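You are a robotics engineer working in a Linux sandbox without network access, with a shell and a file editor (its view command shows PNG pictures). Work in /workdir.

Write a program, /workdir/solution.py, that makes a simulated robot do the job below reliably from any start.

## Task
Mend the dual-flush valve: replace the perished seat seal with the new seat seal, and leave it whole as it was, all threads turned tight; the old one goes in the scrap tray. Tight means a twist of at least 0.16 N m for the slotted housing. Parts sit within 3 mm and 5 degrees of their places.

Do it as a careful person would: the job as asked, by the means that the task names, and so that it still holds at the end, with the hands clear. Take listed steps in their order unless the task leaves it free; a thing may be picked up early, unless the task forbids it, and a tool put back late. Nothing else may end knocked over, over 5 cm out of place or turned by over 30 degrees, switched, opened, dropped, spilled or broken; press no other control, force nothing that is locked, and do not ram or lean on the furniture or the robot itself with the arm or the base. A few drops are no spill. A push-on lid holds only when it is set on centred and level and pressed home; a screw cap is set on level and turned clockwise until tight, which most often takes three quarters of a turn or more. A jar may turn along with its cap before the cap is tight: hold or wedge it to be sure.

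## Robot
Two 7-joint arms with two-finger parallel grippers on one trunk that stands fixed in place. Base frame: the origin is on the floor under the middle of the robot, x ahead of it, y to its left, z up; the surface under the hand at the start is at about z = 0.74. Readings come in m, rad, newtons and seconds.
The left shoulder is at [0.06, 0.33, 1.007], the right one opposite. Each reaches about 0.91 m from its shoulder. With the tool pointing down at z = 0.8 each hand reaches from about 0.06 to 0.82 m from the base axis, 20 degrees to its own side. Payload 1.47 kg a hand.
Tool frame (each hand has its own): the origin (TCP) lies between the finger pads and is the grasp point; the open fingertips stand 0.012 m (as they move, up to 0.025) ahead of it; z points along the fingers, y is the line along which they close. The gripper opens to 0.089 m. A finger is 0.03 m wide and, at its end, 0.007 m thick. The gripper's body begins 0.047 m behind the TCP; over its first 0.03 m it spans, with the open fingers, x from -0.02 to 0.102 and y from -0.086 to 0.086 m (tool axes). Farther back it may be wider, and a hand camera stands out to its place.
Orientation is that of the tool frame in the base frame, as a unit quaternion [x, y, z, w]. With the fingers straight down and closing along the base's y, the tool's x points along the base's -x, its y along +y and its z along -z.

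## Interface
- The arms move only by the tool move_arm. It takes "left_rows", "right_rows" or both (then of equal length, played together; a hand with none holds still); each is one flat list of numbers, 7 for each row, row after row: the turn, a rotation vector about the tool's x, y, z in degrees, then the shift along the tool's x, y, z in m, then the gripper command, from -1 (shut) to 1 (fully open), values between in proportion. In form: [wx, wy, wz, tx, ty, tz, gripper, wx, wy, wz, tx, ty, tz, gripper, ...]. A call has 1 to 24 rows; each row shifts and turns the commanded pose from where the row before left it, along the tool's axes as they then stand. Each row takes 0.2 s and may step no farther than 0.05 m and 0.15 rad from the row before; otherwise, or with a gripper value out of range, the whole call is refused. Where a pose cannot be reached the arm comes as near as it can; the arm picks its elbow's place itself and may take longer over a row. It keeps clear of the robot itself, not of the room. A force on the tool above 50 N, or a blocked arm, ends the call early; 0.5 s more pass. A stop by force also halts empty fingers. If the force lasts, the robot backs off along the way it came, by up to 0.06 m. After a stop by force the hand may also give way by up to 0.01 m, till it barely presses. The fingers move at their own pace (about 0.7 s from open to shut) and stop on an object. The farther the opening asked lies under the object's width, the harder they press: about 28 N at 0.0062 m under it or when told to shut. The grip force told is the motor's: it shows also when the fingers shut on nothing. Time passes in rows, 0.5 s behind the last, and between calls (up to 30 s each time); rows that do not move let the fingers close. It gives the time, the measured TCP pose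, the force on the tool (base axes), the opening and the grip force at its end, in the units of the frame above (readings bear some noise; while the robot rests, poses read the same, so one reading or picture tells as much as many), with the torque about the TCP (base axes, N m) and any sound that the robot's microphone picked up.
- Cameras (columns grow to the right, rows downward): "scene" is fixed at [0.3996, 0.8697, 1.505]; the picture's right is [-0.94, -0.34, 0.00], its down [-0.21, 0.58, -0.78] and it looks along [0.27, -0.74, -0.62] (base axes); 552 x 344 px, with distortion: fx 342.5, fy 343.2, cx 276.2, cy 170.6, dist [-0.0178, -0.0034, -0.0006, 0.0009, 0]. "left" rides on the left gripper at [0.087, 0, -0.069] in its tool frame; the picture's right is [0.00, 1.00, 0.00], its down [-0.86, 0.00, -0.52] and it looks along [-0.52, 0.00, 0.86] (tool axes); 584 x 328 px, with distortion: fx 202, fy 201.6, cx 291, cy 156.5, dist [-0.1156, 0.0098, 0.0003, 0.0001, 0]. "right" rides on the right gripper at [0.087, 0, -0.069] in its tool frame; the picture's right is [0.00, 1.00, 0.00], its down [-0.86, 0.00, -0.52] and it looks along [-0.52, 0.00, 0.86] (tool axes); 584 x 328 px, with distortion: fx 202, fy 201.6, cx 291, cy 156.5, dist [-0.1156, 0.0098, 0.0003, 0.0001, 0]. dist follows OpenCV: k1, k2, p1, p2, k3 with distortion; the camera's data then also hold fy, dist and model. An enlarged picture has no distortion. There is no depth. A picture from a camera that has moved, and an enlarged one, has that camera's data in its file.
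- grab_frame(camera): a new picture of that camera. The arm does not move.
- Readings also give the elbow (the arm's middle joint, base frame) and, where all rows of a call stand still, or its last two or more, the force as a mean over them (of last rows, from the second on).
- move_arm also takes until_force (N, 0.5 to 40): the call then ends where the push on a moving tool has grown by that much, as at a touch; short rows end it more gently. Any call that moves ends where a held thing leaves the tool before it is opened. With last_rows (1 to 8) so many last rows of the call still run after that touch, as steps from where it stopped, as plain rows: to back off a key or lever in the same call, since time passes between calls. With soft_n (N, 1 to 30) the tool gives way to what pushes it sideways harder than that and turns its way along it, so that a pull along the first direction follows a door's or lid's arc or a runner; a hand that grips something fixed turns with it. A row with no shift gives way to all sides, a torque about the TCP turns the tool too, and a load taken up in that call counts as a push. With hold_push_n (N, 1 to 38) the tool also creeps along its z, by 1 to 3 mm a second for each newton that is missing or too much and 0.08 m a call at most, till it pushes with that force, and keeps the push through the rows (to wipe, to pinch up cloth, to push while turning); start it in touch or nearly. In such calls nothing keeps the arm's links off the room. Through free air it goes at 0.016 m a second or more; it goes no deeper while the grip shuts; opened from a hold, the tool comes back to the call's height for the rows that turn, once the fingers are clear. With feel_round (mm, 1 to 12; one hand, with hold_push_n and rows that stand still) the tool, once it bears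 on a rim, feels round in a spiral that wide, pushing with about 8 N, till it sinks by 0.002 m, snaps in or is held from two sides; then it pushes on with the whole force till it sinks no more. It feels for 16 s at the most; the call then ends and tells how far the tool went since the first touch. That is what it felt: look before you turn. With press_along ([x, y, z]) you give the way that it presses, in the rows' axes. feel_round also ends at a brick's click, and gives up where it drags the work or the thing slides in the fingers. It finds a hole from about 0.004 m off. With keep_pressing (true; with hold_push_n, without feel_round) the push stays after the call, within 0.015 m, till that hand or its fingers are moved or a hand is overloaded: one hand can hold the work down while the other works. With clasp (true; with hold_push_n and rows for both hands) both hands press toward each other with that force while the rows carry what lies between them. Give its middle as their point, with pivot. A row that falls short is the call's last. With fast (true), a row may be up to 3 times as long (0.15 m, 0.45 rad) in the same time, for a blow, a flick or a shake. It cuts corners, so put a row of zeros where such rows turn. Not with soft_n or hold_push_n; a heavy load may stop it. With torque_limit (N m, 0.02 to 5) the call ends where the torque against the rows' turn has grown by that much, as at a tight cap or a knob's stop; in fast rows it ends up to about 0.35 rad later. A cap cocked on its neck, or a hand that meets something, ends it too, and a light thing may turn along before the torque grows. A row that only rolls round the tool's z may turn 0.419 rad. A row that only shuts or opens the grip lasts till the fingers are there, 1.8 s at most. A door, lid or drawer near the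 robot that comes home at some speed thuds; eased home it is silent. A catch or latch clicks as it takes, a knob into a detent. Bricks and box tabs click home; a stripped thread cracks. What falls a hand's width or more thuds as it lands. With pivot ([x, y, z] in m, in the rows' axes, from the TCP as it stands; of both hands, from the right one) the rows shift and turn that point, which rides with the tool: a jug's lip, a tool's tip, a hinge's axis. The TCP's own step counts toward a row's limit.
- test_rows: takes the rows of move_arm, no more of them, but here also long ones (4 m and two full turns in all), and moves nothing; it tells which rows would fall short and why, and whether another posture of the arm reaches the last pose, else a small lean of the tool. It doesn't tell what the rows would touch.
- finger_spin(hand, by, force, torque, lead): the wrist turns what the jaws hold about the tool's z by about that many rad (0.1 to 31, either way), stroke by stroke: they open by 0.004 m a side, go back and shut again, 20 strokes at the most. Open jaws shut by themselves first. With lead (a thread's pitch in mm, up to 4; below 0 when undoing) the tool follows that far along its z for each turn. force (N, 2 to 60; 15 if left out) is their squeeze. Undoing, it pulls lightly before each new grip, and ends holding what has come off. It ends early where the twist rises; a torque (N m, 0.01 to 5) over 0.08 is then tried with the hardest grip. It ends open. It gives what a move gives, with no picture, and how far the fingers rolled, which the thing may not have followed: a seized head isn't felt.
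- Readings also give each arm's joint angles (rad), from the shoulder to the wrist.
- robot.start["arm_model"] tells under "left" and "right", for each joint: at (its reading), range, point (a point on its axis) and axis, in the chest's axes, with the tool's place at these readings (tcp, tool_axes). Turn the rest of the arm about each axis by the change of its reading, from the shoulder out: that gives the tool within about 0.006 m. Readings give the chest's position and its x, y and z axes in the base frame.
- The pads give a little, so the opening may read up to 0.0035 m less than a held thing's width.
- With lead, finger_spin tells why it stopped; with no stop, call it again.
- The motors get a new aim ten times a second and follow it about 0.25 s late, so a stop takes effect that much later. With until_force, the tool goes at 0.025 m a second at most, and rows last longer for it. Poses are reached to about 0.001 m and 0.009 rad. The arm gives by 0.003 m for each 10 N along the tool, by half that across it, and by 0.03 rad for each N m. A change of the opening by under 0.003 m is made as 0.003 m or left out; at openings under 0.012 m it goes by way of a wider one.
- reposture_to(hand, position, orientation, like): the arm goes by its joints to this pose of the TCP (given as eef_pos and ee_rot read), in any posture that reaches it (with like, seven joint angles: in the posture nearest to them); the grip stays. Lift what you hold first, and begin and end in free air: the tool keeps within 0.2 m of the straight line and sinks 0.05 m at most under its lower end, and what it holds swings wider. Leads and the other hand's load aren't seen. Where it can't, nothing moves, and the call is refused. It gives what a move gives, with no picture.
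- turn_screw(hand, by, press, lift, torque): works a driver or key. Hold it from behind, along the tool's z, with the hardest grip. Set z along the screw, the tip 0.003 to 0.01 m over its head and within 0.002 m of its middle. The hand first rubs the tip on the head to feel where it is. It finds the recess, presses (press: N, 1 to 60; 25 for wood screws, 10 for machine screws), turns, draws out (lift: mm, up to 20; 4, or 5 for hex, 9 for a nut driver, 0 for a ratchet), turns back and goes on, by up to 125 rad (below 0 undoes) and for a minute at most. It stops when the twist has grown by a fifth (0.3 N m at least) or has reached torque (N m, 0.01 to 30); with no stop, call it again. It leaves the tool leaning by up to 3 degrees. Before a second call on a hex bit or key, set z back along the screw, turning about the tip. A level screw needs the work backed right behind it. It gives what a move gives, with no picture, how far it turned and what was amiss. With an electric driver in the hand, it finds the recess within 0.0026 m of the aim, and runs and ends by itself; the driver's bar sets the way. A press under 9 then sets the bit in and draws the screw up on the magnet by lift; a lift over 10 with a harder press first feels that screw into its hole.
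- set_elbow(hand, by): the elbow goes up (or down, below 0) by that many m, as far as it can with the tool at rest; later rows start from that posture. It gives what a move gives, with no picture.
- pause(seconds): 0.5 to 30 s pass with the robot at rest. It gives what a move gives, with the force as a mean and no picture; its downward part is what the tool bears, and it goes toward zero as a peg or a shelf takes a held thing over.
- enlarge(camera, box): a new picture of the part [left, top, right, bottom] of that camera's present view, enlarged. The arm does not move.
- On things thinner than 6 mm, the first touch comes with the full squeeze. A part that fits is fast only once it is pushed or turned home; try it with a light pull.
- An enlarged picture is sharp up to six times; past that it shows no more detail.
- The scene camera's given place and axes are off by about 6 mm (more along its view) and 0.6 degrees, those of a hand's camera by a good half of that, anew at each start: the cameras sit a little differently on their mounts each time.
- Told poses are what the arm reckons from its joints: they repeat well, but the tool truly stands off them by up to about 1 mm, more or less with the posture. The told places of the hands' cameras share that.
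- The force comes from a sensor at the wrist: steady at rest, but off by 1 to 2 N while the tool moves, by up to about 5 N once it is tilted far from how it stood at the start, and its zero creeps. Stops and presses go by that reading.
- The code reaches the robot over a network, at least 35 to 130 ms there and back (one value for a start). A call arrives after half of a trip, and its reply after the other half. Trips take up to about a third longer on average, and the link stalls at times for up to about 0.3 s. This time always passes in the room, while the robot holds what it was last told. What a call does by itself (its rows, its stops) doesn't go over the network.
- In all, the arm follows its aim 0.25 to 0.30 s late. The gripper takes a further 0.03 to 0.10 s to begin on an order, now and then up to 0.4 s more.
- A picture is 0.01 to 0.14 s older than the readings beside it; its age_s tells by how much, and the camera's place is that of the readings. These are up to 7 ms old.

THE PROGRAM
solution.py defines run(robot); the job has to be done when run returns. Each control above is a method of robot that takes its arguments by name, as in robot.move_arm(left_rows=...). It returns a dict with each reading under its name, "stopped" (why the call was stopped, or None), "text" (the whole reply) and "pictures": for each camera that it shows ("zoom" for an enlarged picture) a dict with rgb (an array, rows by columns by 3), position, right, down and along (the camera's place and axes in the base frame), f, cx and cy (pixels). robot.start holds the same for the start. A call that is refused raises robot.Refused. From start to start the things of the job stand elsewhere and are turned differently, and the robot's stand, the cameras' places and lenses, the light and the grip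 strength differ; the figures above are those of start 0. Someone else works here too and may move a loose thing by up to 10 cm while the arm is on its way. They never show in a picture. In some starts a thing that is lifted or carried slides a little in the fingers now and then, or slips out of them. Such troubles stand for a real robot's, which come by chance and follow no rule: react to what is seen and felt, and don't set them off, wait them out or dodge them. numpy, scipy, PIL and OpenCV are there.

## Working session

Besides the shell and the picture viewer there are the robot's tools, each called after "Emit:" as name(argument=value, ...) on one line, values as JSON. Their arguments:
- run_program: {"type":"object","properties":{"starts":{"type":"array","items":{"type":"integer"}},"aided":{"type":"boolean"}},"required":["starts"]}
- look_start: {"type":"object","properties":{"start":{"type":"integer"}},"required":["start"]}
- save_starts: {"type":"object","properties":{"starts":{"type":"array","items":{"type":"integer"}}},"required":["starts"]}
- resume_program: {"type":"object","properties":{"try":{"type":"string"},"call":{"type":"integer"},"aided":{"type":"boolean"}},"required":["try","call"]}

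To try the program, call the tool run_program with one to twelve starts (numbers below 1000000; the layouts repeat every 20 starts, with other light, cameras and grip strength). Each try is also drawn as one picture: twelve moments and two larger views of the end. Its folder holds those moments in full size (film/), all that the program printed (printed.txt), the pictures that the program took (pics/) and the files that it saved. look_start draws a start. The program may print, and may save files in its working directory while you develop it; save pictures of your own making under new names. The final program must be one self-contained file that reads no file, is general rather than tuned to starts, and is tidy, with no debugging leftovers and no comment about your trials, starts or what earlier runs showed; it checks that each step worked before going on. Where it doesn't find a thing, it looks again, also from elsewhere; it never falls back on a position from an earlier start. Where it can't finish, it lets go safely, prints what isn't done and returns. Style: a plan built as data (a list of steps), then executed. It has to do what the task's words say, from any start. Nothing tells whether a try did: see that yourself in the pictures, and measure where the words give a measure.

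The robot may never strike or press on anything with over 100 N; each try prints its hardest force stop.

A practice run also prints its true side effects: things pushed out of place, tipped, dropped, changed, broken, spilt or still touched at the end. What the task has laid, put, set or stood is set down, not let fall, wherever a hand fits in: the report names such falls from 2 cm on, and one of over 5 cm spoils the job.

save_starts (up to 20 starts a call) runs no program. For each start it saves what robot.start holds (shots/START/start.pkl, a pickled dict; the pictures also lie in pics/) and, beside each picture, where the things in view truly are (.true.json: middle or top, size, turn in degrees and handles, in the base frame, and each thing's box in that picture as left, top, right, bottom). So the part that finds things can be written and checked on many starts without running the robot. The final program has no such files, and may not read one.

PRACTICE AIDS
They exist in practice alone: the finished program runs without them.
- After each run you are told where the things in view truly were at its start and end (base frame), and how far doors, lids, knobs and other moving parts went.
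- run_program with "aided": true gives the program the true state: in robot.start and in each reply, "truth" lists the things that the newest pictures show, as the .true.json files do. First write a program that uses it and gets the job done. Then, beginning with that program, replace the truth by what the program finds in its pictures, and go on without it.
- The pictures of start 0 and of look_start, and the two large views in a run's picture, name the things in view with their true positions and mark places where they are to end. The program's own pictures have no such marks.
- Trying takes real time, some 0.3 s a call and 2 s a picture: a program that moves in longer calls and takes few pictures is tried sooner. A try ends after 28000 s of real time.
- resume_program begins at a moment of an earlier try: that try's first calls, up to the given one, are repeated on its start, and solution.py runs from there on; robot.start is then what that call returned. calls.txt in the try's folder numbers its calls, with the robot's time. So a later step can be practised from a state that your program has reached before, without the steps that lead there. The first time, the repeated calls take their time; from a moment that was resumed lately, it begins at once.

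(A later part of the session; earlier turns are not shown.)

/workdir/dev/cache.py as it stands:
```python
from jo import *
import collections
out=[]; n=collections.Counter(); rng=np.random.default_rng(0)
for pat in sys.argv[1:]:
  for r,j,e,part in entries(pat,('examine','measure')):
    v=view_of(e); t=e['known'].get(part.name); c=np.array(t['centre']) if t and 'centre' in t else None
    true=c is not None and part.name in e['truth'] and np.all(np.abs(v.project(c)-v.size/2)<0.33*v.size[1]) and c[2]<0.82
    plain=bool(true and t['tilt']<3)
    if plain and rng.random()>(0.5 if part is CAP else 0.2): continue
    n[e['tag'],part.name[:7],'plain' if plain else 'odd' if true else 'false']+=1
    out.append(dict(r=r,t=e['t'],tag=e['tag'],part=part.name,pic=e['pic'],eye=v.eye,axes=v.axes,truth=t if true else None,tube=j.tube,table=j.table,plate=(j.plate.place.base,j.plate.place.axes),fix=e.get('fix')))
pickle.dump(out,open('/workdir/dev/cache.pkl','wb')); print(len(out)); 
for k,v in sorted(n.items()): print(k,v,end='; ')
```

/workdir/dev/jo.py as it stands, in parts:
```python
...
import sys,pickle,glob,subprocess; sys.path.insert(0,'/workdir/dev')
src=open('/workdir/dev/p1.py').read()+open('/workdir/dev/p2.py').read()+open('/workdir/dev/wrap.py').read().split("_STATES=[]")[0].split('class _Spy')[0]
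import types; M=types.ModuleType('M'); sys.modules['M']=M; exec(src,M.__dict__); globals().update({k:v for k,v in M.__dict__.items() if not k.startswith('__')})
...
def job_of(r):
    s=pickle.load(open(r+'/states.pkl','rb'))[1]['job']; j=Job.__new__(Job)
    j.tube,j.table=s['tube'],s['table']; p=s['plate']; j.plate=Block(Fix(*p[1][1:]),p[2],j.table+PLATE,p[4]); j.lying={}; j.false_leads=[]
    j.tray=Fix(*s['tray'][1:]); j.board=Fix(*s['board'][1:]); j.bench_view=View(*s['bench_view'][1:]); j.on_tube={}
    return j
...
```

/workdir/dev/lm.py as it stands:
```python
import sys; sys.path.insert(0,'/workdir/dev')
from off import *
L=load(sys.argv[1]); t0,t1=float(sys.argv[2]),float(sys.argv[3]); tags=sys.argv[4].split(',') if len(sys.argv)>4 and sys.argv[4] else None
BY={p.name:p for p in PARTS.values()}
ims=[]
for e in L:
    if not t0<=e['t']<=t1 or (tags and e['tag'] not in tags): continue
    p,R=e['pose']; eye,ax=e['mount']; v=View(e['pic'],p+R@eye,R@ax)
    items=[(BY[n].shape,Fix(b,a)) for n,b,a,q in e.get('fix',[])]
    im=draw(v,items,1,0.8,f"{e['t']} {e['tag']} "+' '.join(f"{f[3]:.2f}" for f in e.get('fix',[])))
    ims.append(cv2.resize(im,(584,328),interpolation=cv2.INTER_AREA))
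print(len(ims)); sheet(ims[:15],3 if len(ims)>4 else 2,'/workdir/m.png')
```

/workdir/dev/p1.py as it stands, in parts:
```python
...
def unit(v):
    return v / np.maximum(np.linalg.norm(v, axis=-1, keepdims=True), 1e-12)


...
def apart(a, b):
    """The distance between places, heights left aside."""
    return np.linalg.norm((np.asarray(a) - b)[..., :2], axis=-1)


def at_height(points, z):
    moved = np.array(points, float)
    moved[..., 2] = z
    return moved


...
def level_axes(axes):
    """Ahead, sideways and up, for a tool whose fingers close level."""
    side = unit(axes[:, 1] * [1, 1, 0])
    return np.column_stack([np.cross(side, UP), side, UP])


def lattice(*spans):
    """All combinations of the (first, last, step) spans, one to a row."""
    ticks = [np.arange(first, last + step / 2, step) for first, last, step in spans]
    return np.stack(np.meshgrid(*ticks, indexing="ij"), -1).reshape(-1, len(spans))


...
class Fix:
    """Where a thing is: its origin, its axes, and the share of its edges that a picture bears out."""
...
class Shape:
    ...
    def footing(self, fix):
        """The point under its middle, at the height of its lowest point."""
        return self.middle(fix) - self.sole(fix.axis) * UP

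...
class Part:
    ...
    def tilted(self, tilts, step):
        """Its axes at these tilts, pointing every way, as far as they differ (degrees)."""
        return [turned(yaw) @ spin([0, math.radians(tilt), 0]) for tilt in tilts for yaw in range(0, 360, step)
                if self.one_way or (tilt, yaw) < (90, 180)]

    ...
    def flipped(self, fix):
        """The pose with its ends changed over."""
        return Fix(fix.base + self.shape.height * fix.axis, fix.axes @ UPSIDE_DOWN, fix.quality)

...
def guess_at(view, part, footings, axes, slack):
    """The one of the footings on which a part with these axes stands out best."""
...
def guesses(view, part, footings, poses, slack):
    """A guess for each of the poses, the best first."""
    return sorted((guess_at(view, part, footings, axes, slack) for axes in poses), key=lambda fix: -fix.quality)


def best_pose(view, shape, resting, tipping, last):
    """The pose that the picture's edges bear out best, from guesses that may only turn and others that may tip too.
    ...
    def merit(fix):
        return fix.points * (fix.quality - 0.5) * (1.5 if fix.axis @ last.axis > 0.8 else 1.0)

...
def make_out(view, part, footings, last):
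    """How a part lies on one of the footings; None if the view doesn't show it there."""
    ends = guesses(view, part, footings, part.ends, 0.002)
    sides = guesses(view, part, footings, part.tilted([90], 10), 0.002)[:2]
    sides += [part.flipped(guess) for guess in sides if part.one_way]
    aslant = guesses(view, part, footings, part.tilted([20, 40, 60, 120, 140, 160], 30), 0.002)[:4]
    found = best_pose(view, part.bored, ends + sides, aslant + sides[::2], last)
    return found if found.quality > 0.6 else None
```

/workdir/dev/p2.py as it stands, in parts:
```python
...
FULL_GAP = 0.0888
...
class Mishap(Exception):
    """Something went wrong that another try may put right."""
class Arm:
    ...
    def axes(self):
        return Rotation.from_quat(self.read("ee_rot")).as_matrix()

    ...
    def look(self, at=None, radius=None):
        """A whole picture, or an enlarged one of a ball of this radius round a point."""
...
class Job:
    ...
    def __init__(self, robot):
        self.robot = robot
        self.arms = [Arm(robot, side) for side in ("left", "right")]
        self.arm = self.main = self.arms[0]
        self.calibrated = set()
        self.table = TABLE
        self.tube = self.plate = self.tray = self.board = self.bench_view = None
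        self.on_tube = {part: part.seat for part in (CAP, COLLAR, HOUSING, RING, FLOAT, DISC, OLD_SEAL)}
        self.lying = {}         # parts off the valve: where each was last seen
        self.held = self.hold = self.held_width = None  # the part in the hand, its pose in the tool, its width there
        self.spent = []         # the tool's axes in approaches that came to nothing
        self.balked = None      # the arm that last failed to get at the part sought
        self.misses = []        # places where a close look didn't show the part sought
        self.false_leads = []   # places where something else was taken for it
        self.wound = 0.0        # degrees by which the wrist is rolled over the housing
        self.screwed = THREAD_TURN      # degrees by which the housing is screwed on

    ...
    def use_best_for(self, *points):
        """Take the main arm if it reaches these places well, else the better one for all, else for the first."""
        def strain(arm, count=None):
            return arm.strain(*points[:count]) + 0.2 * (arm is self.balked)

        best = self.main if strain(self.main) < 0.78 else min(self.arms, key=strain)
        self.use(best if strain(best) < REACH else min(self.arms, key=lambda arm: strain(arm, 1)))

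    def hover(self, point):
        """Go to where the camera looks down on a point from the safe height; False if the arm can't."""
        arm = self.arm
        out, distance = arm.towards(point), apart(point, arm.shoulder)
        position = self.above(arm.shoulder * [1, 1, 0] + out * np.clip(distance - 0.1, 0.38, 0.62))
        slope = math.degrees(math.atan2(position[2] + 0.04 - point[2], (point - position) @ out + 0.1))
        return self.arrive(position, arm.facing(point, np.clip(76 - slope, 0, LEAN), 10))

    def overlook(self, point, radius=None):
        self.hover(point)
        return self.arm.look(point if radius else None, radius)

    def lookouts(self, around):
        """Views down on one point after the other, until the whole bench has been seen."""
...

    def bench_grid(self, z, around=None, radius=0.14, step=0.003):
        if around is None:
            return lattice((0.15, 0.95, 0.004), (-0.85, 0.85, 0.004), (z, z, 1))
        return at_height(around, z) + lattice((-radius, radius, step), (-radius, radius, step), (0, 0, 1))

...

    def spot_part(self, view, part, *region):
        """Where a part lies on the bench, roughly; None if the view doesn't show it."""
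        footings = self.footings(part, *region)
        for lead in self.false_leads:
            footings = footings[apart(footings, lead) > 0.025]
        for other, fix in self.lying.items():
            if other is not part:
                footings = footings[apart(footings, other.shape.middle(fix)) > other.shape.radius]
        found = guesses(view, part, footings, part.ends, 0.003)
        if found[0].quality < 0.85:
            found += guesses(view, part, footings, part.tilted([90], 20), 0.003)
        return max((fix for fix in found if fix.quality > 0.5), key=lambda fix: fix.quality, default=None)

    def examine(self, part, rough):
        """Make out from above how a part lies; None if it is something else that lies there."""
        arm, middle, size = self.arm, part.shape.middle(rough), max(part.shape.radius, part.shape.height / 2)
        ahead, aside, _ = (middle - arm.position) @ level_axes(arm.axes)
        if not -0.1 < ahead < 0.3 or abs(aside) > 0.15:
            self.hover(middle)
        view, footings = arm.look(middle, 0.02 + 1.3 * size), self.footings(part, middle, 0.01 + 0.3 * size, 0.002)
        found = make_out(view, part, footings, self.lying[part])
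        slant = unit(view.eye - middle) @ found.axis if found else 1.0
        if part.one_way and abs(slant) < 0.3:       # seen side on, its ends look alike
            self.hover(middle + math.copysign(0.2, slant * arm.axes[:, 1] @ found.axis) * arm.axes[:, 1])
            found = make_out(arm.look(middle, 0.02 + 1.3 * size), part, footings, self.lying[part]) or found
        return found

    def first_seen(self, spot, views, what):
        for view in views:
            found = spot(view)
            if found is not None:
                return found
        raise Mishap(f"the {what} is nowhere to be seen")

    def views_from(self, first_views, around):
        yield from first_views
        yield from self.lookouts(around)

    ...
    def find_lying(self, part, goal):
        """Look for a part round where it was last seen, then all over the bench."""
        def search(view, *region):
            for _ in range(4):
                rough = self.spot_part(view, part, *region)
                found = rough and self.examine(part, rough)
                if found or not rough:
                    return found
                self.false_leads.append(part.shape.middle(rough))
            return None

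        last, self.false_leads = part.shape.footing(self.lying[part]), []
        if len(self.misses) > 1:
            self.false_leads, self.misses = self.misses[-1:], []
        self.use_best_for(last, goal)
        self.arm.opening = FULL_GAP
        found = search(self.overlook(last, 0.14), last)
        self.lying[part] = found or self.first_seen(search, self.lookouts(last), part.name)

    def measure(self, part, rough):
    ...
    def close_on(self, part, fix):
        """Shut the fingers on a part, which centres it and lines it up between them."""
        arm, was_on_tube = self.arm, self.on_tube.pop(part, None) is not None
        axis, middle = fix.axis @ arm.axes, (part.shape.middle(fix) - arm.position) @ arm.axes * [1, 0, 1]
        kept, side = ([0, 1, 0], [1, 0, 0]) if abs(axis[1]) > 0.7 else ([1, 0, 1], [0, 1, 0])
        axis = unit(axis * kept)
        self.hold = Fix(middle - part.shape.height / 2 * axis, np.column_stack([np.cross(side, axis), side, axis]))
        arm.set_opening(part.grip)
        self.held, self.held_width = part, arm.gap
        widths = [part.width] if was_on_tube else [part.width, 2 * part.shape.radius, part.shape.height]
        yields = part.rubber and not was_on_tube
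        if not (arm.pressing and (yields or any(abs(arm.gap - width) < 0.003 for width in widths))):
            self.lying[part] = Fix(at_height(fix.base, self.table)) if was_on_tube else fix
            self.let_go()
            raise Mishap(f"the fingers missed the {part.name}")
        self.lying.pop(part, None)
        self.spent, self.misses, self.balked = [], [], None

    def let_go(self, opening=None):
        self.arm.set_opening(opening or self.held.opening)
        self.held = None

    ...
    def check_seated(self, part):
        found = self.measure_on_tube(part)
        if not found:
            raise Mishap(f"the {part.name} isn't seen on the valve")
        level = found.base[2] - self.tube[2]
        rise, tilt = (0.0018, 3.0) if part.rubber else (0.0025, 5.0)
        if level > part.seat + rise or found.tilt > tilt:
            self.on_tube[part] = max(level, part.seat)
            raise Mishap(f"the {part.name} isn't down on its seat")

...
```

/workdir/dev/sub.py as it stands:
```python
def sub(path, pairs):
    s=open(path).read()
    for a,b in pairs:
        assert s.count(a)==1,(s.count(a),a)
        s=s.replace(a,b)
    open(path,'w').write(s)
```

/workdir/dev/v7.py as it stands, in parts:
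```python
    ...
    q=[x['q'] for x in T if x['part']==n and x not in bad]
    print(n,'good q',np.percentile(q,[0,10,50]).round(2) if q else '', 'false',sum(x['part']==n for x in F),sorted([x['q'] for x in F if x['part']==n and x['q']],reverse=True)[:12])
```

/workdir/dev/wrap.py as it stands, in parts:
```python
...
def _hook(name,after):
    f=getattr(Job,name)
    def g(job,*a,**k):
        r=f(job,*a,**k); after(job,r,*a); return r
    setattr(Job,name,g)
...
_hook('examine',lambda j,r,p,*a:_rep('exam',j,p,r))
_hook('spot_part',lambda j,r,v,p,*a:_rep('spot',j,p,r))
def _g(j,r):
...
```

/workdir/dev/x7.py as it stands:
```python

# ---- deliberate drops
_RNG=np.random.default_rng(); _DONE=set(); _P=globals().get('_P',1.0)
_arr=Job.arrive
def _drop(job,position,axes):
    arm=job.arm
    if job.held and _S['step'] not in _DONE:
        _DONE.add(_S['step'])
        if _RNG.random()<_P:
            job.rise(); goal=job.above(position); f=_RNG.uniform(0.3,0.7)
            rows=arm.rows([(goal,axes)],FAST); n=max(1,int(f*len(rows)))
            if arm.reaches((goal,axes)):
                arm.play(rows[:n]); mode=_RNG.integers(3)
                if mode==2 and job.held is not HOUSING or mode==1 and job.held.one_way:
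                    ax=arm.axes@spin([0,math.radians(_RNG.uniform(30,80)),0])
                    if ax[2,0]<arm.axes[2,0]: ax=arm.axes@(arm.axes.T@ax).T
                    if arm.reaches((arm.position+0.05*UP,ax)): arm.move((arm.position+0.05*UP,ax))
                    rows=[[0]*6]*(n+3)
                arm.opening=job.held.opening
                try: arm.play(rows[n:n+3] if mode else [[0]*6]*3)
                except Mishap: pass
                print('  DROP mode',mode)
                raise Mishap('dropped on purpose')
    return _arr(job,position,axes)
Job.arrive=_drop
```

```bash
cd /workdir; sed -n '/# fit the housing/,/# take the hands/p' runs/038_start2/dev.txt | grep -v '^   !' | cut -c1-150 | awk 'NR<26 || /Trouble|choose|near/' | head -60; python3 dev/lm.py 038_start2 585 640 examine,measure,overlook
```

```text
# fit the housing t=553.7 call=393
  spot slotted h t=557.1 q=1.00 tilt=0.0 err=[0.0, -1.4, 0.7] T=0 yaw=-40.0
  exam slotted h t=557.1 q=0.90 tilt=0.0 err=[1.8, -1.1, -1.3] T=0 yaw=-40.0
  choose right pick at [-0.32  0.14] d 0.49 lean 42 swing 16 room 107.8 cost 0.0 spent 1
  near slotted h t=566.4 q=0.89 tilt=0.0 err=[-0.3, -0.3, 0.6] T=0 yaw=-40.0
  hand slotted h t=574.5 q=0.94 tilt=0.4 err=[-0.3, 0.6, 1.0] T=0 yaw=-40.0
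     slide [-0.4, -0.1, -0.2] gap 0.0577 gf 27.6
  DROP mode 1
Trouble while trying to fit the housing: dropped on purpose
  LOSS slotted housing t 584.2 hand at [-0.249  0.035  0.366] now (array([0.102, 0.148, 0.05 ]), 117) True
  mouth g=0.78 q=0.81 shift [-0.4, 0.2, -0.0] err [0.1, 0.4, 0.7]
  spot slotted h t=591.5 NONE true=([0.712, 0.108, 0.791], 117) seen=True
  spot slotted h t=593.0 q=0.66 tilt=90.0 err=[-17.1, 198.1, -20.7] T=117 yaw=-112.0 ax=120
  exam slotted h t=603.2 NONE true=([0.712, 0.108, 0.791], 117) seen=True
  spot slotted h t=603.2 q=0.60 tilt=90.0 err=[-55.5, 160.5, -20.7] T=117 yaw=-112.0 ax=-60
  exam slotted h t=603.2 NONE true=([0.712, 0.108, 0.791], 117) seen=True
  spot slotted h t=603.2 q=0.56 tilt=90.0 err=[-239.1, -59.3, -2.7] T=117 yaw=-112.0 ax=180
  exam slotted h t=626.7 NONE true=([0.712, 0.108, 0.791], 117) seen=True
  spot slotted h t=626.7 q=0.54 tilt=90.0 err=[258.6, 603.2, -20.7] T=117 yaw=-112.0 ax=0
  exam slotted h t=640.7 NONE true=([0.712, 0.108, 0.791], 117) seen=True
  spot slotted h t=646.2 q=0.61 tilt=90.0 err=[-286.6, -624.1, -20.7] T=117 yaw=-112.0 ax=0
  exam slotted h t=658.1 NONE true=([0.712, 0.108, 0.791], 117) seen=True
  spot slotted h t=658.1 q=0.57 tilt=90.0 err=[-63.2, -166.1, -2.7] T=117 yaw=-112.0 ax=180
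  exam slotted h t=672.9 NONE true=([0.712, 0.108, 0.791], 117) seen=True
  spot slotted h t=672.9 q=0.57 tilt=90.0 err=[-284.2, -619.6, -20.7] T=117 yaw=-112.0 ax=0
Trouble while trying to fit the housing: the slotted housing is nowhere to be seen
Trouble while trying to fit the housing: the hand can't get at the place of the slotted housing
  choose left pick at [-0.06  0.24] d 0.5 lean 22 swing 40 room 18.1 cost 0.05 spent 1
  near slotted h t=2036.4 NONE true=([0.712, 0.108, 0.791], 117) seen=True
Trouble while trying to fit the housing: the slotted housing isn't where it seemed to be
  choose left pick at [0.12 0.15] d 0.71 lean -30 swing -146 room 31.6 cost 0.062 spent 2
  near slotted h t=2080.3 NONE true=([0.712, 0.108, 0.791], 117) seen=True
Trouble while trying to fit the housing: the slotted housing isn't where it seemed to be
  choose left pick at [0.02 0.28] d 0.57 lean 22 swing -148 room 15.2 cost 0.05 spent 3
Trouble while trying to fit the housing: a pose was out of reach
  choose left pick at [0.07 0.14] d 0.66 lean 32 swing 15 room 10.5 cost 0.05 spent 4
  near slotted h t=2248.0 NONE true=([0.712, 0.108, 0.791], 117) seen=True
Trouble while trying to fit the housing: the slotted housing isn't where it seemed to be
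  choose left pick at [-0.06  0.06] d 0.58 lean 42 swing 18 room -1.1 cost 0.13 spent 5
  near slotted h t=2289.1 NONE true=([0.712, 0.108, 0.791], 117) seen=True
Trouble while trying to fit the housing: the slotted housing isn't where it seemed to be
4
```

View /workdir/m.png

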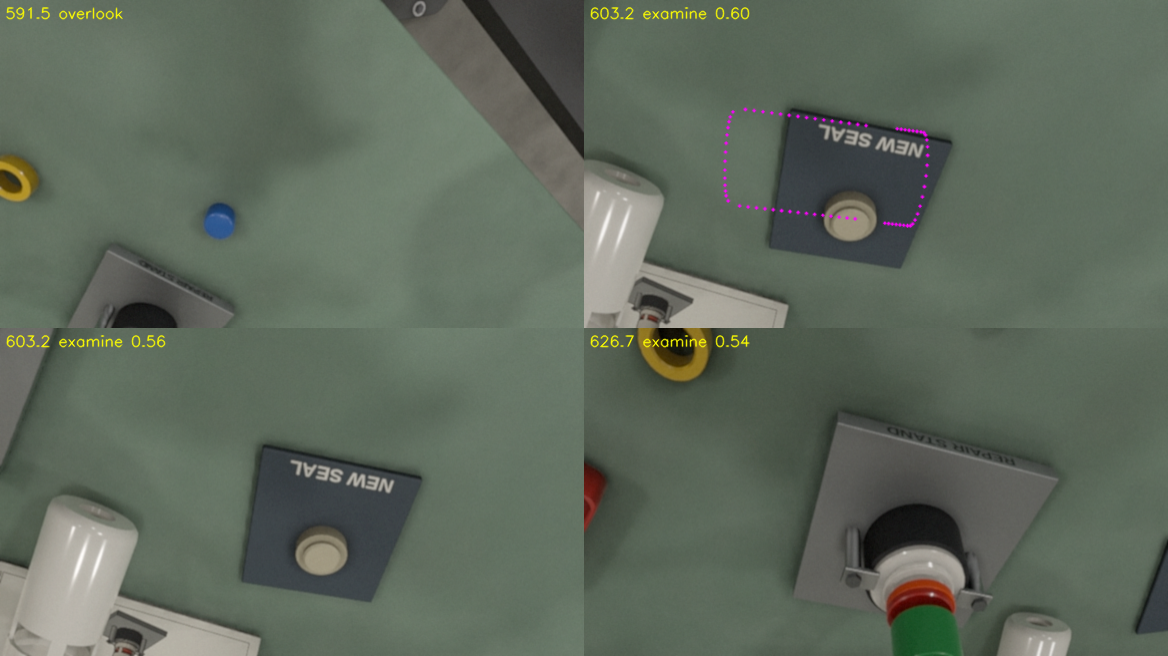

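```bash
cd /workdir; python3 dev/cache.py 02[6-9] 03 | head -1; python3 - <<'E'
import sys; sys.path.insert(0,'dev')
from sub import sub
sub('dev/p1.py',[
('''    sides = guesses(view, part, footings, part.tilted([90], 10), 0.002)[:2]
    sides += [part.flipped(guess) for guess in sides if part.one_way]
''','''    sides = guesses(view, part, footings, part.tilted([90], 10), 0.002)
    sides = [guess for guess in sides if guess.quality > sides[0].quality - 0.1]
'''),
('''aslant + sides[::2], last)''','''aslant + sides[:2], last)'''),
])
sub('dev/v7.py',[("    if t:\n","    if f: o['c']=round(guess_at(v,part,part.shape.footing(f)[None],f.axes,0.002).quality,2)\n    if t:\n"),
("    print(n,'good q'","    print('   colour good',sorted(x['c'] for x in T if x['part']==n and x not in bad)[:8],'false',sorted([(x['c'],x['q']) for x in F if x['part']==n and x['q']],reverse=True)[:14])\n    print(n,'good q'")])
E
OMP_NUM_THREADS=1 timeout 575 python3 dev/v7.py w3 examine 2>&1 | cut -c1-330
```

```text
1160
266 true; bad 18 mean time 1.45
   031.0 171.0 examine stop co T 0 got 0 0.88 84 4.5
   031.4 39.1 examine top cap T 117 got 0 0.78 44 6.2
   031.5 114.9 examine top cap T 90 got 90 0.82 44 5.5
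   031.6 531.8 examine ballast T 40 got 37 0.86 80 4.7
   031.6 746.6 examine lift di T 25 got None None None None
   031.6 1083.2 examine new sea T 14 got 14 0.84 76 4.7
   038.2 1102.8 examine slotted T 117 got 90 0.62 47 21.2
   038.2 1266.8 examine slotted T 117 got None None None None
   038.2 1933.4 examine slotted T 117 got None None None None
   038.2 1952.8 examine slotted T 117 got 90 0.7 54 19.0
   038.2 1992.7 examine slotted T 117 got 53 0.85 72 1.4
   038.2 2055.4 examine slotted T 117 got 90 0.69 100 22.3
   038.2 2062.9 examine slotted T 117 got 53 0.84 72 2.2
   038.2 2236.0 examine slotted T 117 got 90 0.64 100 20.0
   038.2 2278.7 examine slotted T 117 got None None None None
   038.4 614.5 examine ballast T 46 got 0 0.66 80 11.1
   038.4 637.9 examine ballast T 46 got 40 0.78 80 5.3
   038.5 863.0 examine top cap T 90 got 90 0.7 86 5.5
   colour good [0.36, 0.6, 0.92, 0.94, 0.96, 0.97, 0.98, 0.99] false [(0.87, 0.71), (0.85, 0.81), (0.8, 0.8), (0.76, 0.67), (0.74, 0.63), (0.73, 0.84), (0.73, 0.78), (0.73, 0.67), (0.65, 0.92), (0.65, 0.72), (0.61, 0.81), (0.6, 0.72), (0.59, 0.78), (0.58, 0.64)]
ballast good q [0.82 0.83 0.9 ] false 109 [0.93, 0.92, 0.84, 0.83, 0.81, 0.81, 0.8, 0.78, 0.78, 0.72, 0.72, 0.71]
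   colour good [0.92, 0.93, 0.96, 0.96, 0.96, 0.99, 0.99, 0.99] false []
half-fl good q [0.85 0.88 0.91] false 0 []
   colour good [0.59, 0.59, 0.59, 0.59, 0.7, 0.71, 0.71, 0.71] false []
lift di good q [0.78 0.8  0.86] false 22 []
   colour good [1.0, 1.0, 1.0, 1.0, 1.0, 1.0, 1.0, 1.0] false [(0.7, 0.81), (0.63, 0.79), (0.62, 0.86), (0.61, 0.83), (0.58, 0.81), (0.55, 0.81), (0.52, 0.9), (0.52, 0.61), (0.5, 0.87), (0.28, 0.64), (0.27, 0.66), (0.21, 0.62), (0.13, 0.65), (0.07, 0.63)]
new sea good q [0.81 0.83 0.89] false 62 [0.9, 0.87, 0.86, 0.83, 0.81, 0.81, 0.81, 0.79, 0.66, 0.65, 0.64, 0.63]
   colour good [0.97, 0.98, 0.99, 0.99, 1.0] false [(0.08, 0.69)]
perishe good q [0.79 0.79 0.8 ] false 3 [0.69]
   colour good [0.61, 0.73, 0.76, 0.79, 0.79, 0.82, 0.82, 0.86] false [(0.52, 0.62)]
slotted good q [0.84 0.87 0.96] false 211 [0.62]
   colour good [0.89, 0.97, 1.0, 1.0, 1.0, 1.0, 1.0, 1.0] false []
stop co good q [0.78 0.86 0.95] false 7 []
   colour good [0.73, 0.79, 0.79, 0.8, 0.86, 0.86, 0.87, 0.88] false [(0.98, 0.85), (0.95, 0.67), (0.88, 0.72), (0.81, 0.64), (0.75, 0.69), (0.7, 0.74), (0.7, 0.62), (0.69, 0.79), (0.66, 0.67), (0.66, 0.64), (0.65, 0.62), (0.62, 0.77), (0.62, 0.71), (0.61, 0.63)]
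top cap good q [0.73 0.8  0.91] false 56 [0.85, 0.79, 0.79, 0.77, 0.75, 0.74, 0.72, 0.71, 0.71, 0.7, 0.7, 0.69]
```

```bash
cd /workdir; python3 - <<'E'
import sys; sys.path.insert(0,'dev')
from sub import sub
sub('dev/p1.py',[
('''fix.points * (fix.quality - 0.5) *''','''fix.points * (fix.quality - 0.42) *'''),
])
sub('dev/p2.py',[
('''        self.false_leads = []   # places where something else was taken for it
''',''),
('''    def bench_grid(self, z, around=None, radius=0.14, step=0.003):
        if around is None:
            return lattice((0.15, 0.95, 0.004), (-0.85, 0.85, 0.004), (z, z, 1))
''','''    def bench_grid(self, z, around=None, radius=0.14, step=0.003):
        if around is None:
            return lattice((0.15, 0.95, 0.004), (-0.85, 0.85, 0.004), (z, z, 1))
'''),
('''    def spot_part(self, view, part, *region):
        """Where a part lies on the bench, roughly; None if the view doesn't show it."""
        footings = self.footings(part, *region)
        for lead in self.false_leads:
            footings = footings[apart(footings, lead) > 0.025]
''','''    def spot_part(self, view, part, around=None, ruled_out=()):
        """Where a part lies on the bench, roughly; None if the view doesn't show it."""
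        footings = self.footings(part, around)
        for place in ruled_out:
            footings = footings[apart(footings, place) > 0.025]
'''),
('''        """Make out from above how a part lies; None if it is something else that lies there."""
        arm, middle, size = self.arm, part.shape.middle(rough), max(part.shape.radius, part.shape.height / 2)
        ahead, aside, _ = (middle - arm.position) @ level_axes(arm.axes)
        if not -0.1 < ahead < 0.3 or abs(aside) > 0.15:
            self.hover(middle)
        view, footings = arm.look(middle, 0.02 + 1.3 * size), self.footings(part, middle, 0.01 + 0.3 * size, 0.002)
        found = make_out(view, part, footings, self.lying[part])
        slant = unit(view.eye - middle) @ found.axis if found else 1.0
        if part.one_way and abs(slant) < 0.3:       # seen side on, its ends look alike
            self.hover(middle + math.copysign(0.2, slant * arm.axes[:, 1] @ found.axis) * arm.axes[:, 1])
            found = make_out(arm.look(middle, 0.02 + 1.3 * size), part, footings, self.lying[part]) or found
        return found
''','''        """Make out from above how a part lies, its quality telling for edges and colour both; None if it doesn't."""
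        arm, middle, size = self.arm, part.shape.middle(rough), max(part.shape.radius, part.shape.height / 2)
        ahead, aside, _ = (middle - arm.position) @ level_axes(arm.axes)
        if not -0.1 < ahead < 0.3 or abs(aside) > 0.15:
            self.hover(middle)
        view, footings = arm.look(middle, 0.02 + 1.3 * size), self.footings(part, middle, 0.01 + 0.3 * size, 0.002)
        found = make_out(view, part, footings, self.lying[part])
        if not found:
            return None
        likeness = found.quality * guess_at(view, part, part.shape.footing(found)[None], found.axes, 0.002).quality
        slant = unit(view.eye - middle) @ found.axis
        if part.one_way and abs(slant) < 0.3:       # seen side on, its ends look alike
            self.hover(middle + math.copysign(0.2, slant * arm.axes[:, 1] @ found.axis) * arm.axes[:, 1])
            view = arm.look(middle, 0.02 + 1.3 * size)
            either = best_pose(view, part.bored, [found, part.flipped(found)], [], self.lying[part])
            found = either if either.quality > 0.6 else found
        return Fix(found.base, found.axes, likeness)

    def sightings(self, part, last):
        """Whatever looks like a part, first round its last place and then all over the bench."""
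        ruled_out = []
        for number, view in enumerate(self.views_from([self.overlook(last, 0.14)], last)):
            for _ in range(3):
                rough = self.spot_part(view, part, None if number else last, ruled_out)
                if not rough:
                    break
                ruled_out.append(part.shape.middle(rough))
                found = self.examine(part, rough)
                if found:
                    yield found
'''),
('''        """Look for a part round where it was last seen, then all over the bench."""
        def search(view, *region):
            for _ in range(4):
                rough = self.spot_part(view, part, *region)
                found = rough and self.examine(part, rough)
                if found or not rough:
                    return found
                self.false_leads.append(part.shape.middle(rough))
            return None

        last, self.false_leads = part.shape.footing(self.lying[part]), []
        if len(self.misses) > 1:
            self.false_leads, self.misses = self.misses[-1:], []
        self.use_best_for(last, goal)
        self.arm.opening = FULL_GAP
        found = search(self.overlook(last, 0.14), last)
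        self.lying[part] = found or self.first_seen(search, self.lookouts(last), part.name)
''','''        """Search until something is surely the part, or else take the likeliest thing on the bench for it."""
        last, best, best_trust = part.shape.footing(self.lying[part]), None, 0.4
        self.use_best_for(last, goal)
        self.arm.opening = FULL_GAP
        for found in self.sightings(part, last):
            middle = part.shape.middle(found)
            misses = sum(apart(middle, place) < 0.04 for place in self.misses)
            trust = found.quality + 0.3 * (apart(middle, last) < 0.12) - 0.2 * misses
            if trust > best_trust:
                best, best_trust = found, trust
            if trust > 0.72:
                break
        if not best:
            self.misses = []
            raise Mishap(f"the {part.name} is nowhere to be seen")
        self.lying[part] = best
'''),
('''(0.0018, 3.0) if part.rubber''','''(0.0016, 4.2) if part.rubber'''),
('''            self.lying[part] = Fix(at_height(fix.base, self.table)) if was_on_tube else fix
            self.let_go()
''','''            self.lying[part] = Fix(at_height(fix.base, self.table))
            self.misses.append(fix.base)
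            self.let_go()
'''),
])
sub('dev/jo.py',[("; j.false_leads=[]","")])
sub('dev/wrap.py',[("_hook('spot_part',lambda j,r,v,p,*a:","_hook('spot_part',lambda j,r,v,p,*a,**k:")])
E
grep -n "false_leads" dev/p2.py; sh dev/mk.sh; OMP_NUM_THREADS=1 timeout 575 python3 dev/v7.py w4 examine 2>&1 | grep -v colour | cut -c1-200
```

```text
ok
266 true; bad 18 mean time 1.51
   031.0 171.0 examine stop co T 0 got 0 0.88 84 4.5
   031.4 39.1 examine top cap T 117 got 0 0.78 44 6.2
   031.5 114.9 examine top cap T 90 got 90 0.82 44 5.5
   031.6 531.8 examine ballast T 40 got 37 0.86 80 4.7
   031.6 746.6 examine lift di T 25 got None None None None
   031.6 1083.2 examine new sea T 14 got 14 0.84 76 4.7
   038.2 1102.8 examine slotted T 117 got 90 0.62 47 21.2
   038.2 1266.8 examine slotted T 117 got None None None None
   038.2 1933.4 examine slotted T 117 got None None None None
   038.2 1952.8 examine slotted T 117 got 90 0.7 54 19.0
   038.2 1992.7 examine slotted T 117 got 53 0.85 72 1.4
   038.2 2055.4 examine slotted T 117 got 90 0.69 100 22.3
   038.2 2062.9 examine slotted T 117 got 53 0.84 72 2.2
   038.2 2236.0 examine slotted T 117 got 90 0.64 100 20.0
   038.2 2278.7 examine slotted T 117 got None None None None
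   038.4 614.5 examine ballast T 46 got 0 0.66 80 11.1
   038.4 637.9 examine ballast T 46 got 40 0.78 80 5.3
   038.5 863.0 examine top cap T 90 got 90 0.7 86 5.5
ballast good q [0.82 0.83 0.9 ] false 109 [0.93, 0.92, 0.84, 0.83, 0.81, 0.81, 0.8, 0.8, 0.78, 0.78, 0.72, 0.67]
half-fl good q [0.85 0.88 0.91] false 0 []
lift di good q [0.78 0.8  0.86] false 22 []
new sea good q [0.81 0.83 0.89] false 62 [0.9, 0.87, 0.86, 0.83, 0.81, 0.81, 0.81, 0.79, 0.66, 0.65, 0.64, 0.63]
perishe good q [0.79 0.79 0.8 ] false 3 [0.69]
slotted good q [0.84 0.87 0.96] false 211 [0.62]
stop co good q [0.78 0.86 0.95] false 7 []
top cap good q [0.73 0.78 0.9 ] false 56 [0.85, 0.79, 0.79, 0.77, 0.75, 0.74, 0.72, 0.71, 0.7, 0.69, 0.69, 0.69]
```

```bash
cd /workdir; sed -i 's/if mode==2 and job.held is not HOUSING or mode==1 and job.held.one_way:/if mode==2 and job.held is not HOUSING and _RNG.random()<0.6:/' dev/x7.py; cat > dev/mkd.sh <<'E'
cd /workdir; cat dev/p1.py dev/p2.py dev/wrap.py > solution.py; echo "_P=$1" >> solution.py; cat dev/x7.py >> solution.py; python3 -m py_compile solution.py && echo ok
E
sh dev/mkd.sh 0.35
```

```text
ok
```

Emit:
run_program(starts=[1,2,3,6,7,9,10,11,12,13,14,15], aided=true)

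```text
start 1: the program ran to its end; ended at 4311 s after 1395 calls; force stops 0; side effects: dv housing on the floor; picture: runs/039_start1/film.png
truly, at the start (base frame, m): new seat seal middle [0.684, 0.12, 0.76], turned -103.0 degrees; stop collar middle [0.66, -0.19, 0.934], turned -90.0 degrees; slotted housing middle [0.66, -0.19, 0.865], turned -90.0 degrees; top cap middle [0.66, -0.19, 0.974], turned -90.0 degrees; scrap top [0.666, -0.514, 0.744], turned -127.0 degrees
truly, at the end (base frame, m): new seat seal middle [0.684, 0.12, 0.76], turned -103.0 degrees; lift disc middle [0.66, -0.19, 0.837], turned -90.0 degrees; half-flush float middle [0.66, -0.19, 0.865], turned -90.0 degrees; ballast ring middle [0.66, -0.19, 0.891], turned -90.0 degrees; stop collar middle [0.54, -0.351, 0.749], turned -99.0 degrees; top cap middle [0.386, -0.138, 0.751], turned -35.0 degrees; perished seat seal middle [0.66, -0.19, 0.825], turned -90.0 degrees; scrap top [0.666, -0.514, 0.744], turned -127.0 degrees
Trouble while trying to take off the housing: the slotted housing is nowhere to be seen
Trouble while trying to take off the housing: the slotted housing is nowhere to be seen
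Trouble while trying to take off the housing: the slotted housing is nowhere to be seen
Trouble while trying to take off the housing: the slotted housing is nowhere to be seen
Trouble while trying to take off the housing: the slotted housing is nowhere to be seen
Trouble while trying to take off the housing: the slotted housing is nowhere to be seen
Trouble while trying to take off the housing: the slotted housing is nowhere to be seen
Not done: take off the housing; take off the ballast ring; take off the float; take off the lift disc; lay the perished seal in the scrap tray; see that the valve stands

start 2: the program ran to its end; ended at 2106 s after 1547 calls; force stops 0; side effects: none; picture: runs/039_start2/film.png
truly, at the start (base frame, m): new seat seal middle [0.599, 0.245, 0.76], turned -64.0 degrees; stop collar middle [0.61, -0.04, 0.934], turned -90.0 degrees; slotted housing middle [0.61, -0.04, 0.865], turned -90.0 degrees; top cap middle [0.61, -0.04, 0.974], turned -90.0 degrees; scrap top [0.649, -0.351, 0.744], turned -115.0 degrees
truly, at the end (base frame, m): new seat seal middle [0.61, -0.039, 0.825], turned -91.0 degrees; lift disc middle [0.609, -0.04, 0.837], turned -89.0 degrees; half-flush float middle [0.61, -0.039, 0.865], turned -86.0 degrees; ballast ring middle [0.311, 0.689, 0.758], turned -66.0 degrees; stop collar middle [0.51, -0.22, 0.749], turned -104.0 degrees; slotted housing middle [0.292, 0.1, 0.8], turned -23.0 degrees; top cap middle [0.43, -0.04, 0.751], turned -66.0 degrees; perished seat seal middle [0.641, -0.351, 0.748], turned -120.0 degrees; scrap top [0.649, -0.351, 0.744], turned -115.0 degrees
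Trouble while trying to fit the ballast ring: something is in the hand's way
Trouble while trying to fit the ballast ring: the ballast ring isn't where it seemed to be
Trouble while trying to fit the ballast ring: the hand can't get at the place of the ballast ring
Trouble while trying to fit the ballast ring: the ballast ring isn't where it seemed to be
Trouble while trying to fit the ballast ring: the ballast ring isn't where it seemed to be
Trouble while trying to fit the ballast ring: the ballast ring isn't where it seemed to be
Trouble while trying to fit the ballast ring: the ballast ring isn't where it seemed to be
Not done: fit the ballast ring; fit the housing; screw the housing tight; fit the stop collar; press on the top cap

start 3: the program ran to its end; ended at 656 s after 584 calls; force stops 0; side effects: dv collar on the floor; picture: runs/039_start3/film.png
truly, at the start (base frame, m): new seat seal middle [0.608, 0.276, 0.76], turned -63.0 degrees; stop collar middle [0.61, -0.04, 0.934], turned -90.0 degrees; slotted housing middle [0.61, -0.04, 0.865], turned -90.0 degrees; top cap middle [0.61, -0.04, 0.974], turned -90.0 degrees; perished seat seal middle [0.61, -0.04, 0.825], turned -90.0 degrees; scrap top [0.659, -0.313, 0.744], turned -70.0 degrees
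truly, at the end (base frame, m): new seat seal middle [0.608, 0.276, 0.76], turned -63.0 degrees; slotted housing middle [0.61, -0.04, 0.865], turned -90.0 degrees; top cap middle [0.432, -0.039, 0.751], turned -79.0 degrees; perished seat seal middle [0.61, -0.04, 0.825], turned -90.0 degrees; scrap top [0.659, -0.313, 0.744], turned -70.0 degrees
Trouble while trying to take off the stop collar: the stop collar is nowhere to be seen
Trouble while trying to take off the stop collar: the stop collar is nowhere to be seen
Trouble while trying to take off the stop collar: the stop collar is nowhere to be seen
Trouble while trying to take off the stop collar: the stop collar is nowhere to be seen
Trouble while trying to take off the stop collar: the stop collar is nowhere to be seen
Trouble while trying to take off the stop collar: the stop collar is nowhere to be seen
Trouble while trying to take off the stop collar: the stop collar is nowhere to be seen
Not done: take off the stop collar; unscrew the housing; take off the housing; take off the ballast ring; take off the float; take off the lift disc; lay the perished sea

start 6: the program ran to its end; ended at 1815 s after 1335 calls; force stops 0; side effects: none; picture: runs/039_start6/film.png
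truly, at the start (base frame, m): new seat seal middle [0.654, -0.029, 0.76], turned -91.0 degrees; stop collar middle [0.61, -0.34, 0.934], turned -90.0 degrees; slotted housing middle [0.61, -0.34, 0.865], turned -90.0 degrees; top cap middle [0.61, -0.34, 0.974], turned -90.0 degrees; scrap top [0.592, -0.584, 0.744], turned -75.0 degrees
truly, at the end (base frame, m): new seat seal middle [0.61, -0.34, 0.825], turned -64.0 degrees; stop collar middle [0.61, -0.339, 0.934], turned -93.0 degrees; slotted housing middle [0.61, -0.34, 0.865], turned -36.0 degrees; top cap middle [0.57, -0.304, 0.769], turned -77.0 degrees; perished seat seal middle [0.584, -0.58, 0.748], turned -110.0 degrees; scrap top [0.593, -0.584, 0.744], turned -75.0 degrees
Trouble while trying to press on the top cap: something is in the hand's way
Trouble while trying to press on the top cap: the top cap isn't where it seemed to be
Trouble while trying to press on the top cap: the top cap isn't where it seemed to be
Trouble while trying to press on the top cap: the top cap isn't where it seemed to be
Trouble while trying to press on the top cap: the top cap isn't where it seemed to be
Trouble while trying to press on the top cap: the fingers missed the top cap
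Trouble while trying to press on the top cap: the hand can't get at the place of the top cap
Not done: press on the top cap

start 7: the program ran to its end; ended at 1266 s after 962 calls; force stops 0; side effects: dv worn was dropped, not set down; picture: runs/039_start7/film.png
truly, at the start (base frame, m): new seat seal middle [0.642, 0.372, 0.76], turned -82.0 degrees; stop collar middle [0.61, 0.06, 0.934], turned -90.0 degrees; slotted housing middle [0.61, 0.06, 0.865], turned -90.0 degrees; top cap middle [0.61, 0.06, 0.974], turned -90.0 degrees; scrap top [0.657, -0.233, 0.744], turned -59.0 degrees
truly, at the end (base frame, m): new seat seal middle [0.642, 0.372, 0.76], turned -82.0 degrees; lift disc middle [0.511, 0.5, 0.748], turned -43.0 degrees; half-flush float middle [0.291, -0.121, 0.76], turned -126.0 degrees; ballast ring middle [0.45, -0.239, 0.746], turned -120.0 degrees; stop collar middle [0.471, -0.121, 0.749], turned -111.0 degrees; slotted housing middle [0.373, 0.18, 0.8], turned -64.0 degrees; top cap middle [0.429, 0.04, 0.751], turned 94.0 degrees; perished seat seal middle [0.599, -0.236, 0.767], turned 56.0 degrees; scrap top [0.661, -0.235, 0.744], turned -58.0 degrees
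Trouble while trying to lay the perished seal in the scrap tray: something is in the hand's way
Trouble while trying to lay the perished seal in the scrap tray: something is in the hand's way
Trouble while trying to lay the perished seal in the scrap tray: something is in the hand's way
Trouble while trying to lay the perished seal in the scrap tray: the perished seat seal isn't where it seemed to be
Trouble while trying to lay the perished seal in the scrap tray: something is in the hand's way
Trouble while trying to lay the perished seal in the scrap tray: the perished seat seal isn't where it seemed to be
Trouble while trying to lay the perished seal in the scrap tray: something is in the hand's way
Not done: lay the perished seal in the scrap tray; see that the valve stands where it stood; fit the new seal; fit the lift disc; fit the float; fit the ballast ring; fit

start 9: the program ran to its end; ended at 1108 s after 808 calls; force stops 0; side effects: none; picture: runs/039_start9/film.png
truly, at the start (base frame, m): new seat seal middle [0.634, 0.261, 0.76], turned -99.0 degrees; stop collar middle [0.61, -0.04, 0.934], turned -90.0 degrees; slotted housing middle [0.61, -0.04, 0.865], turned -90.0 degrees; top cap middle [0.61, -0.04, 0.974], turned -90.0 degrees; scrap top [0.617, -0.266, 0.744], turned -74.0 degrees
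truly, at the end (base frame, m): new seat seal middle [0.61, -0.039, 0.825], turned -125.0 degrees; stop collar middle [0.61, -0.04, 0.934], turned -152.0 degrees; slotted housing middle [0.61, -0.04, 0.865], turned -75.0 degrees; top cap middle [0.61, -0.04, 0.974], turned -145.0 degrees; perished seat seal middle [0.61, -0.268, 0.748], turned 93.0 degrees; scrap top [0.617, -0.267, 0.744], turned -73.0 degrees
Trouble while trying to take off the top cap: dropped on purpose
Trouble while trying to take off the float: dropped on purpose
Trouble while trying to take off the lift disc: dropped on purpose
Trouble while trying to lay the perished seal in the scrap tray: dropped on purpose
Trouble while trying to fit the stop collar: dropped on purpose
Trouble while trying to fit the stop collar: the fingers missed the stop collar
Trouble while trying to press on the top cap: dropped on purpose
The valve is mended.

start 10: the program ran to its end; ended at 1177 s after 806 calls; force stops 0; side effects: none; picture: runs/039_start10/film.png
truly, at the start (base frame, m): new seat seal middle [0.651, 0.123, 0.76], turned -93.0 degrees; stop collar middle [0.66, -0.19, 0.934], turned -90.0 degrees; slotted housing middle [0.66, -0.19, 0.865], turned -90.0 degrees; top cap middle [0.66, -0.19, 0.974], turned -90.0 degrees; scrap top [0.672, -0.462, 0.744], turned -83.0 degrees
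truly, at the end (base frame, m): new seat seal middle [0.66, -0.19, 0.825], turned -21.0 degrees; stop collar middle [0.66, -0.19, 0.934], turned 9.0 degrees; slotted housing middle [0.66, -0.19, 0.865], turned -139.0 degrees; top cap middle [0.66, -0.19, 0.974], turned -167.0 degrees; perished seat seal middle [0.664, -0.462, 0.748], turned -114.0 degrees; scrap top [0.672, -0.461, 0.744], turned -83.0 degrees
Trouble while trying to take off the housing: dropped on purpose
Trouble while trying to fit the new seal: dropped on purpose
Trouble while trying to fit the new seal: the new seat seal catches on its way down
Trouble while getting clear: the new seat seal has left the fingers
Trouble while trying to fit the float: dropped on purpose
Trouble while trying to fit the stop collar: dropped on purpose
Trouble while trying to fit the stop collar: the fingers missed the stop collar
The valve is mended.

start 11: the program ran to its end; ended at 1296 s after 875 calls; force stops 0; side effects: none; picture: runs/039_start11/film.png
truly, at the start (base frame, m): new seat seal middle [0.625, 0.311, 0.76], turned -71.0 degrees; stop collar middle [0.61, 0.06, 0.934], turned -90.0 degrees; slotted housing middle [0.61, 0.06, 0.865], turned -90.0 degrees; top cap middle [0.61, 0.06, 0.974], turned -90.0 degrees; scrap top [0.628, -0.193, 0.744], turned -88.0 degrees
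truly, at the end (base frame, m): new seat seal middle [0.609, 0.06, 0.825], turned 169.0 degrees; lift disc middle [0.611, 0.06, 0.837], turned -36.0 degrees; half-flush float middle [0.61, 0.06, 0.865], turned -89.0 degrees; ballast ring middle [0.611, 0.06, 0.891], turned -103.0 degrees; stop collar middle [0.61, 0.06, 0.934], turned -143.0 degrees; slotted housing middle [0.61, 0.06, 0.865], turned -152.0 degrees; top cap middle [0.61, 0.06, 0.974], turned -101.0 degrees; perished seat seal middle [0.62, -0.197, 0.748], turned -113.0 degrees; scrap top [0.629, -0.193, 0.744], turned -88.0 degrees
Trouble while trying to take off the ballast ring: dropped on purpose
Trouble while trying to fit the new seal: stopped in row 5 (left hand): the held thing left the tool; the commanded pose is now the measured one
Trouble while trying to fit the lift disc: the fingers missed the lift disc
Trouble while trying to fit the lift disc: dropped on purpose
Trouble while trying to fit the ballast ring: dropped on purpose
Trouble while trying to fit the housing: a pose was out of reach
Trouble while trying to fit the housing: dropped on purpose
The valve is mended.

start 12: the program ran to its end; ended at 850 s after 598 calls; force stops 0; side effects: none; picture: runs/039_start12/film.png
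truly, at the start (base frame, m): new seat seal middle [0.623, 0.573, 0.76], turned -108.0 degrees; stop collar middle [0.61, 0.26, 0.934], turned -90.0 degrees; slotted housing middle [0.61, 0.26, 0.865], turned -90.0 degrees; top cap middle [0.61, 0.26, 0.974], turned -90.0 degrees; scrap top [0.673, 0.003, 0.744], turned -80.0 degrees
truly, at the end (base frame, m): new seat seal middle [0.61, 0.26, 0.825], turned -138.0 degrees; lift disc middle [0.61, 0.26, 0.837], turned -94.0 degrees; half-flush float middle [0.61, 0.259, 0.865], turned -59.0 degrees; ballast ring middle [0.61, 0.26, 0.891], turned -111.0 degrees; stop collar middle [0.61, 0.26, 0.934], turned -126.0 degrees; slotted housing middle [0.61, 0.26, 0.865], turned -67.0 degrees; top cap middle [0.61, 0.26, 0.974], turned -91.0 degrees; perished seat seal middle [0.668, 0.007, 0.748], turned 83.0 degrees; scrap top [0.674, 0.002, 0.744], turned -80.0 degrees
Trouble while trying to take off the ballast ring: dropped on purpose
Trouble while trying to lay the perished seal in the scrap tray: dropped on purpose
Trouble while trying to fit the lift disc: dropped on purpose
Trouble while trying to fit the float: dropped on purpose
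The valve is mended.

start 13: the program ran to its end; ended at 930 s after 651 calls; force stops 0; side effects: none; picture: runs/039_start13/film.png
truly, at the start (base frame, m): new seat seal middle [0.723, 0.448, 0.76], turned -121.0 degrees; stop collar middle [0.71, 0.16, 0.934], turned -90.0 degrees; slotted housing middle [0.71, 0.16, 0.865], turned -90.0 degrees; top cap middle [0.71, 0.16, 0.974], turned -90.0 degrees; scrap top [0.703, -0.156, 0.744], turned -112.0 degrees
truly, at the end (base frame, m): new seat seal middle [0.71, 0.16, 0.825], turned -81.0 degrees; lift disc middle [0.71, 0.16, 0.837], turned -91.0 degrees; stop collar middle [0.71, 0.16, 0.934], turned -90.0 degrees; slotted housing middle [0.71, 0.16, 0.865], turned -74.0 degrees; top cap middle [0.71, 0.16, 0.974], turned -95.0 degrees; perished seat seal middle [0.694, -0.159, 0.748], turned -121.0 degrees; scrap top [0.704, -0.155, 0.744], turned -112.0 degrees
Trouble while trying to take off the float: dropped on purpose
Trouble while trying to lay the perished seal in the scrap tray: dropped on purpose
Trouble while trying to fit the new seal: dropped on purpose
Trouble while trying to fit the new seal: the new seat seal isn't down on its seat
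Trouble while trying to press on the top cap: dropped on purpose
Trouble while trying to press on the top cap: the fingers missed the top cap
The valve is mended.

start 14: the program ran to its end; ended at 1152 s after 797 calls; force stops 0; side effects: none; picture: runs/039_start14/film.png
truly, at the start (base frame, m): new seat seal middle [0.597, 0.278, 0.76], turned -55.0 degrees; stop collar middle [0.61, -0.04, 0.934], turned -90.0 degrees; slotted housing middle [0.61, -0.04, 0.865], turned -90.0 degrees; top cap middle [0.61, -0.04, 0.974], turned -90.0 degrees; perished seat seal middle [0.61, -0.04, 0.825], turned -90.0 degrees; scrap top [0.653, -0.28, 0.744], turned -89.0 degrees
truly, at the end (base frame, m): new seat seal middle [0.61, -0.039, 0.825], turned -116.0 degrees; stop collar middle [0.61, -0.04, 0.934], turned -90.0 degrees; slotted housing middle [0.61, -0.04, 0.865], turned -67.0 degrees; top cap middle [0.61, -0.04, 0.974], turned -102.0 degrees; perished seat seal middle [0.644, -0.282, 0.748], turned -113.0 degrees; scrap top [0.653, -0.28, 0.744], turned -89.0 degrees
Trouble while trying to take off the ballast ring: dropped on purpose
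Trouble while trying to take off the ballast ring: stopped in row 4 (right hand): the held thing left the tool; the commanded pose is now the measured one
Trouble while trying to fit the ballast ring: dropped on purpose
The valve is mended.

start 15: the program ran to its end; ended at 1135 s after 798 calls; force stops 0; side effects: none; picture: runs/039_start15/film.png
truly, at the start (base frame, m): new seat seal middle [0.664, 0.16, 0.76], turned -109.0 degrees; stop collar middle [0.66, -0.09, 0.934], turned -90.0 degrees; slotted housing middle [0.66, -0.09, 0.865], turned -90.0 degrees; top cap middle [0.66, -0.09, 0.974], turned -90.0 degrees; scrap top [0.686, -0.385, 0.744], turned -80.0 degrees
truly, at the end (base frame, m): new seat seal middle [0.66, -0.09, 0.825], turned -4.0 degrees; stop collar middle [0.66, -0.089, 0.934], turned -91.0 degrees; slotted housing middle [0.66, -0.09, 0.865], turned -62.0 degrees; top cap middle [0.66, -0.09, 0.974], turned -92.0 degrees; perished seat seal middle [0.679, -0.386, 0.748], turned -118.0 degrees; scrap top [0.687, -0.385, 0.744], turned -80.0 degrees
Trouble while trying to fit the new seal: dropped on purpose
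Trouble while trying to fit the new seal: the new seat seal catches on its way down
Trouble while trying to fit the ballast ring: dropped on purpose
The valve is mended.
```

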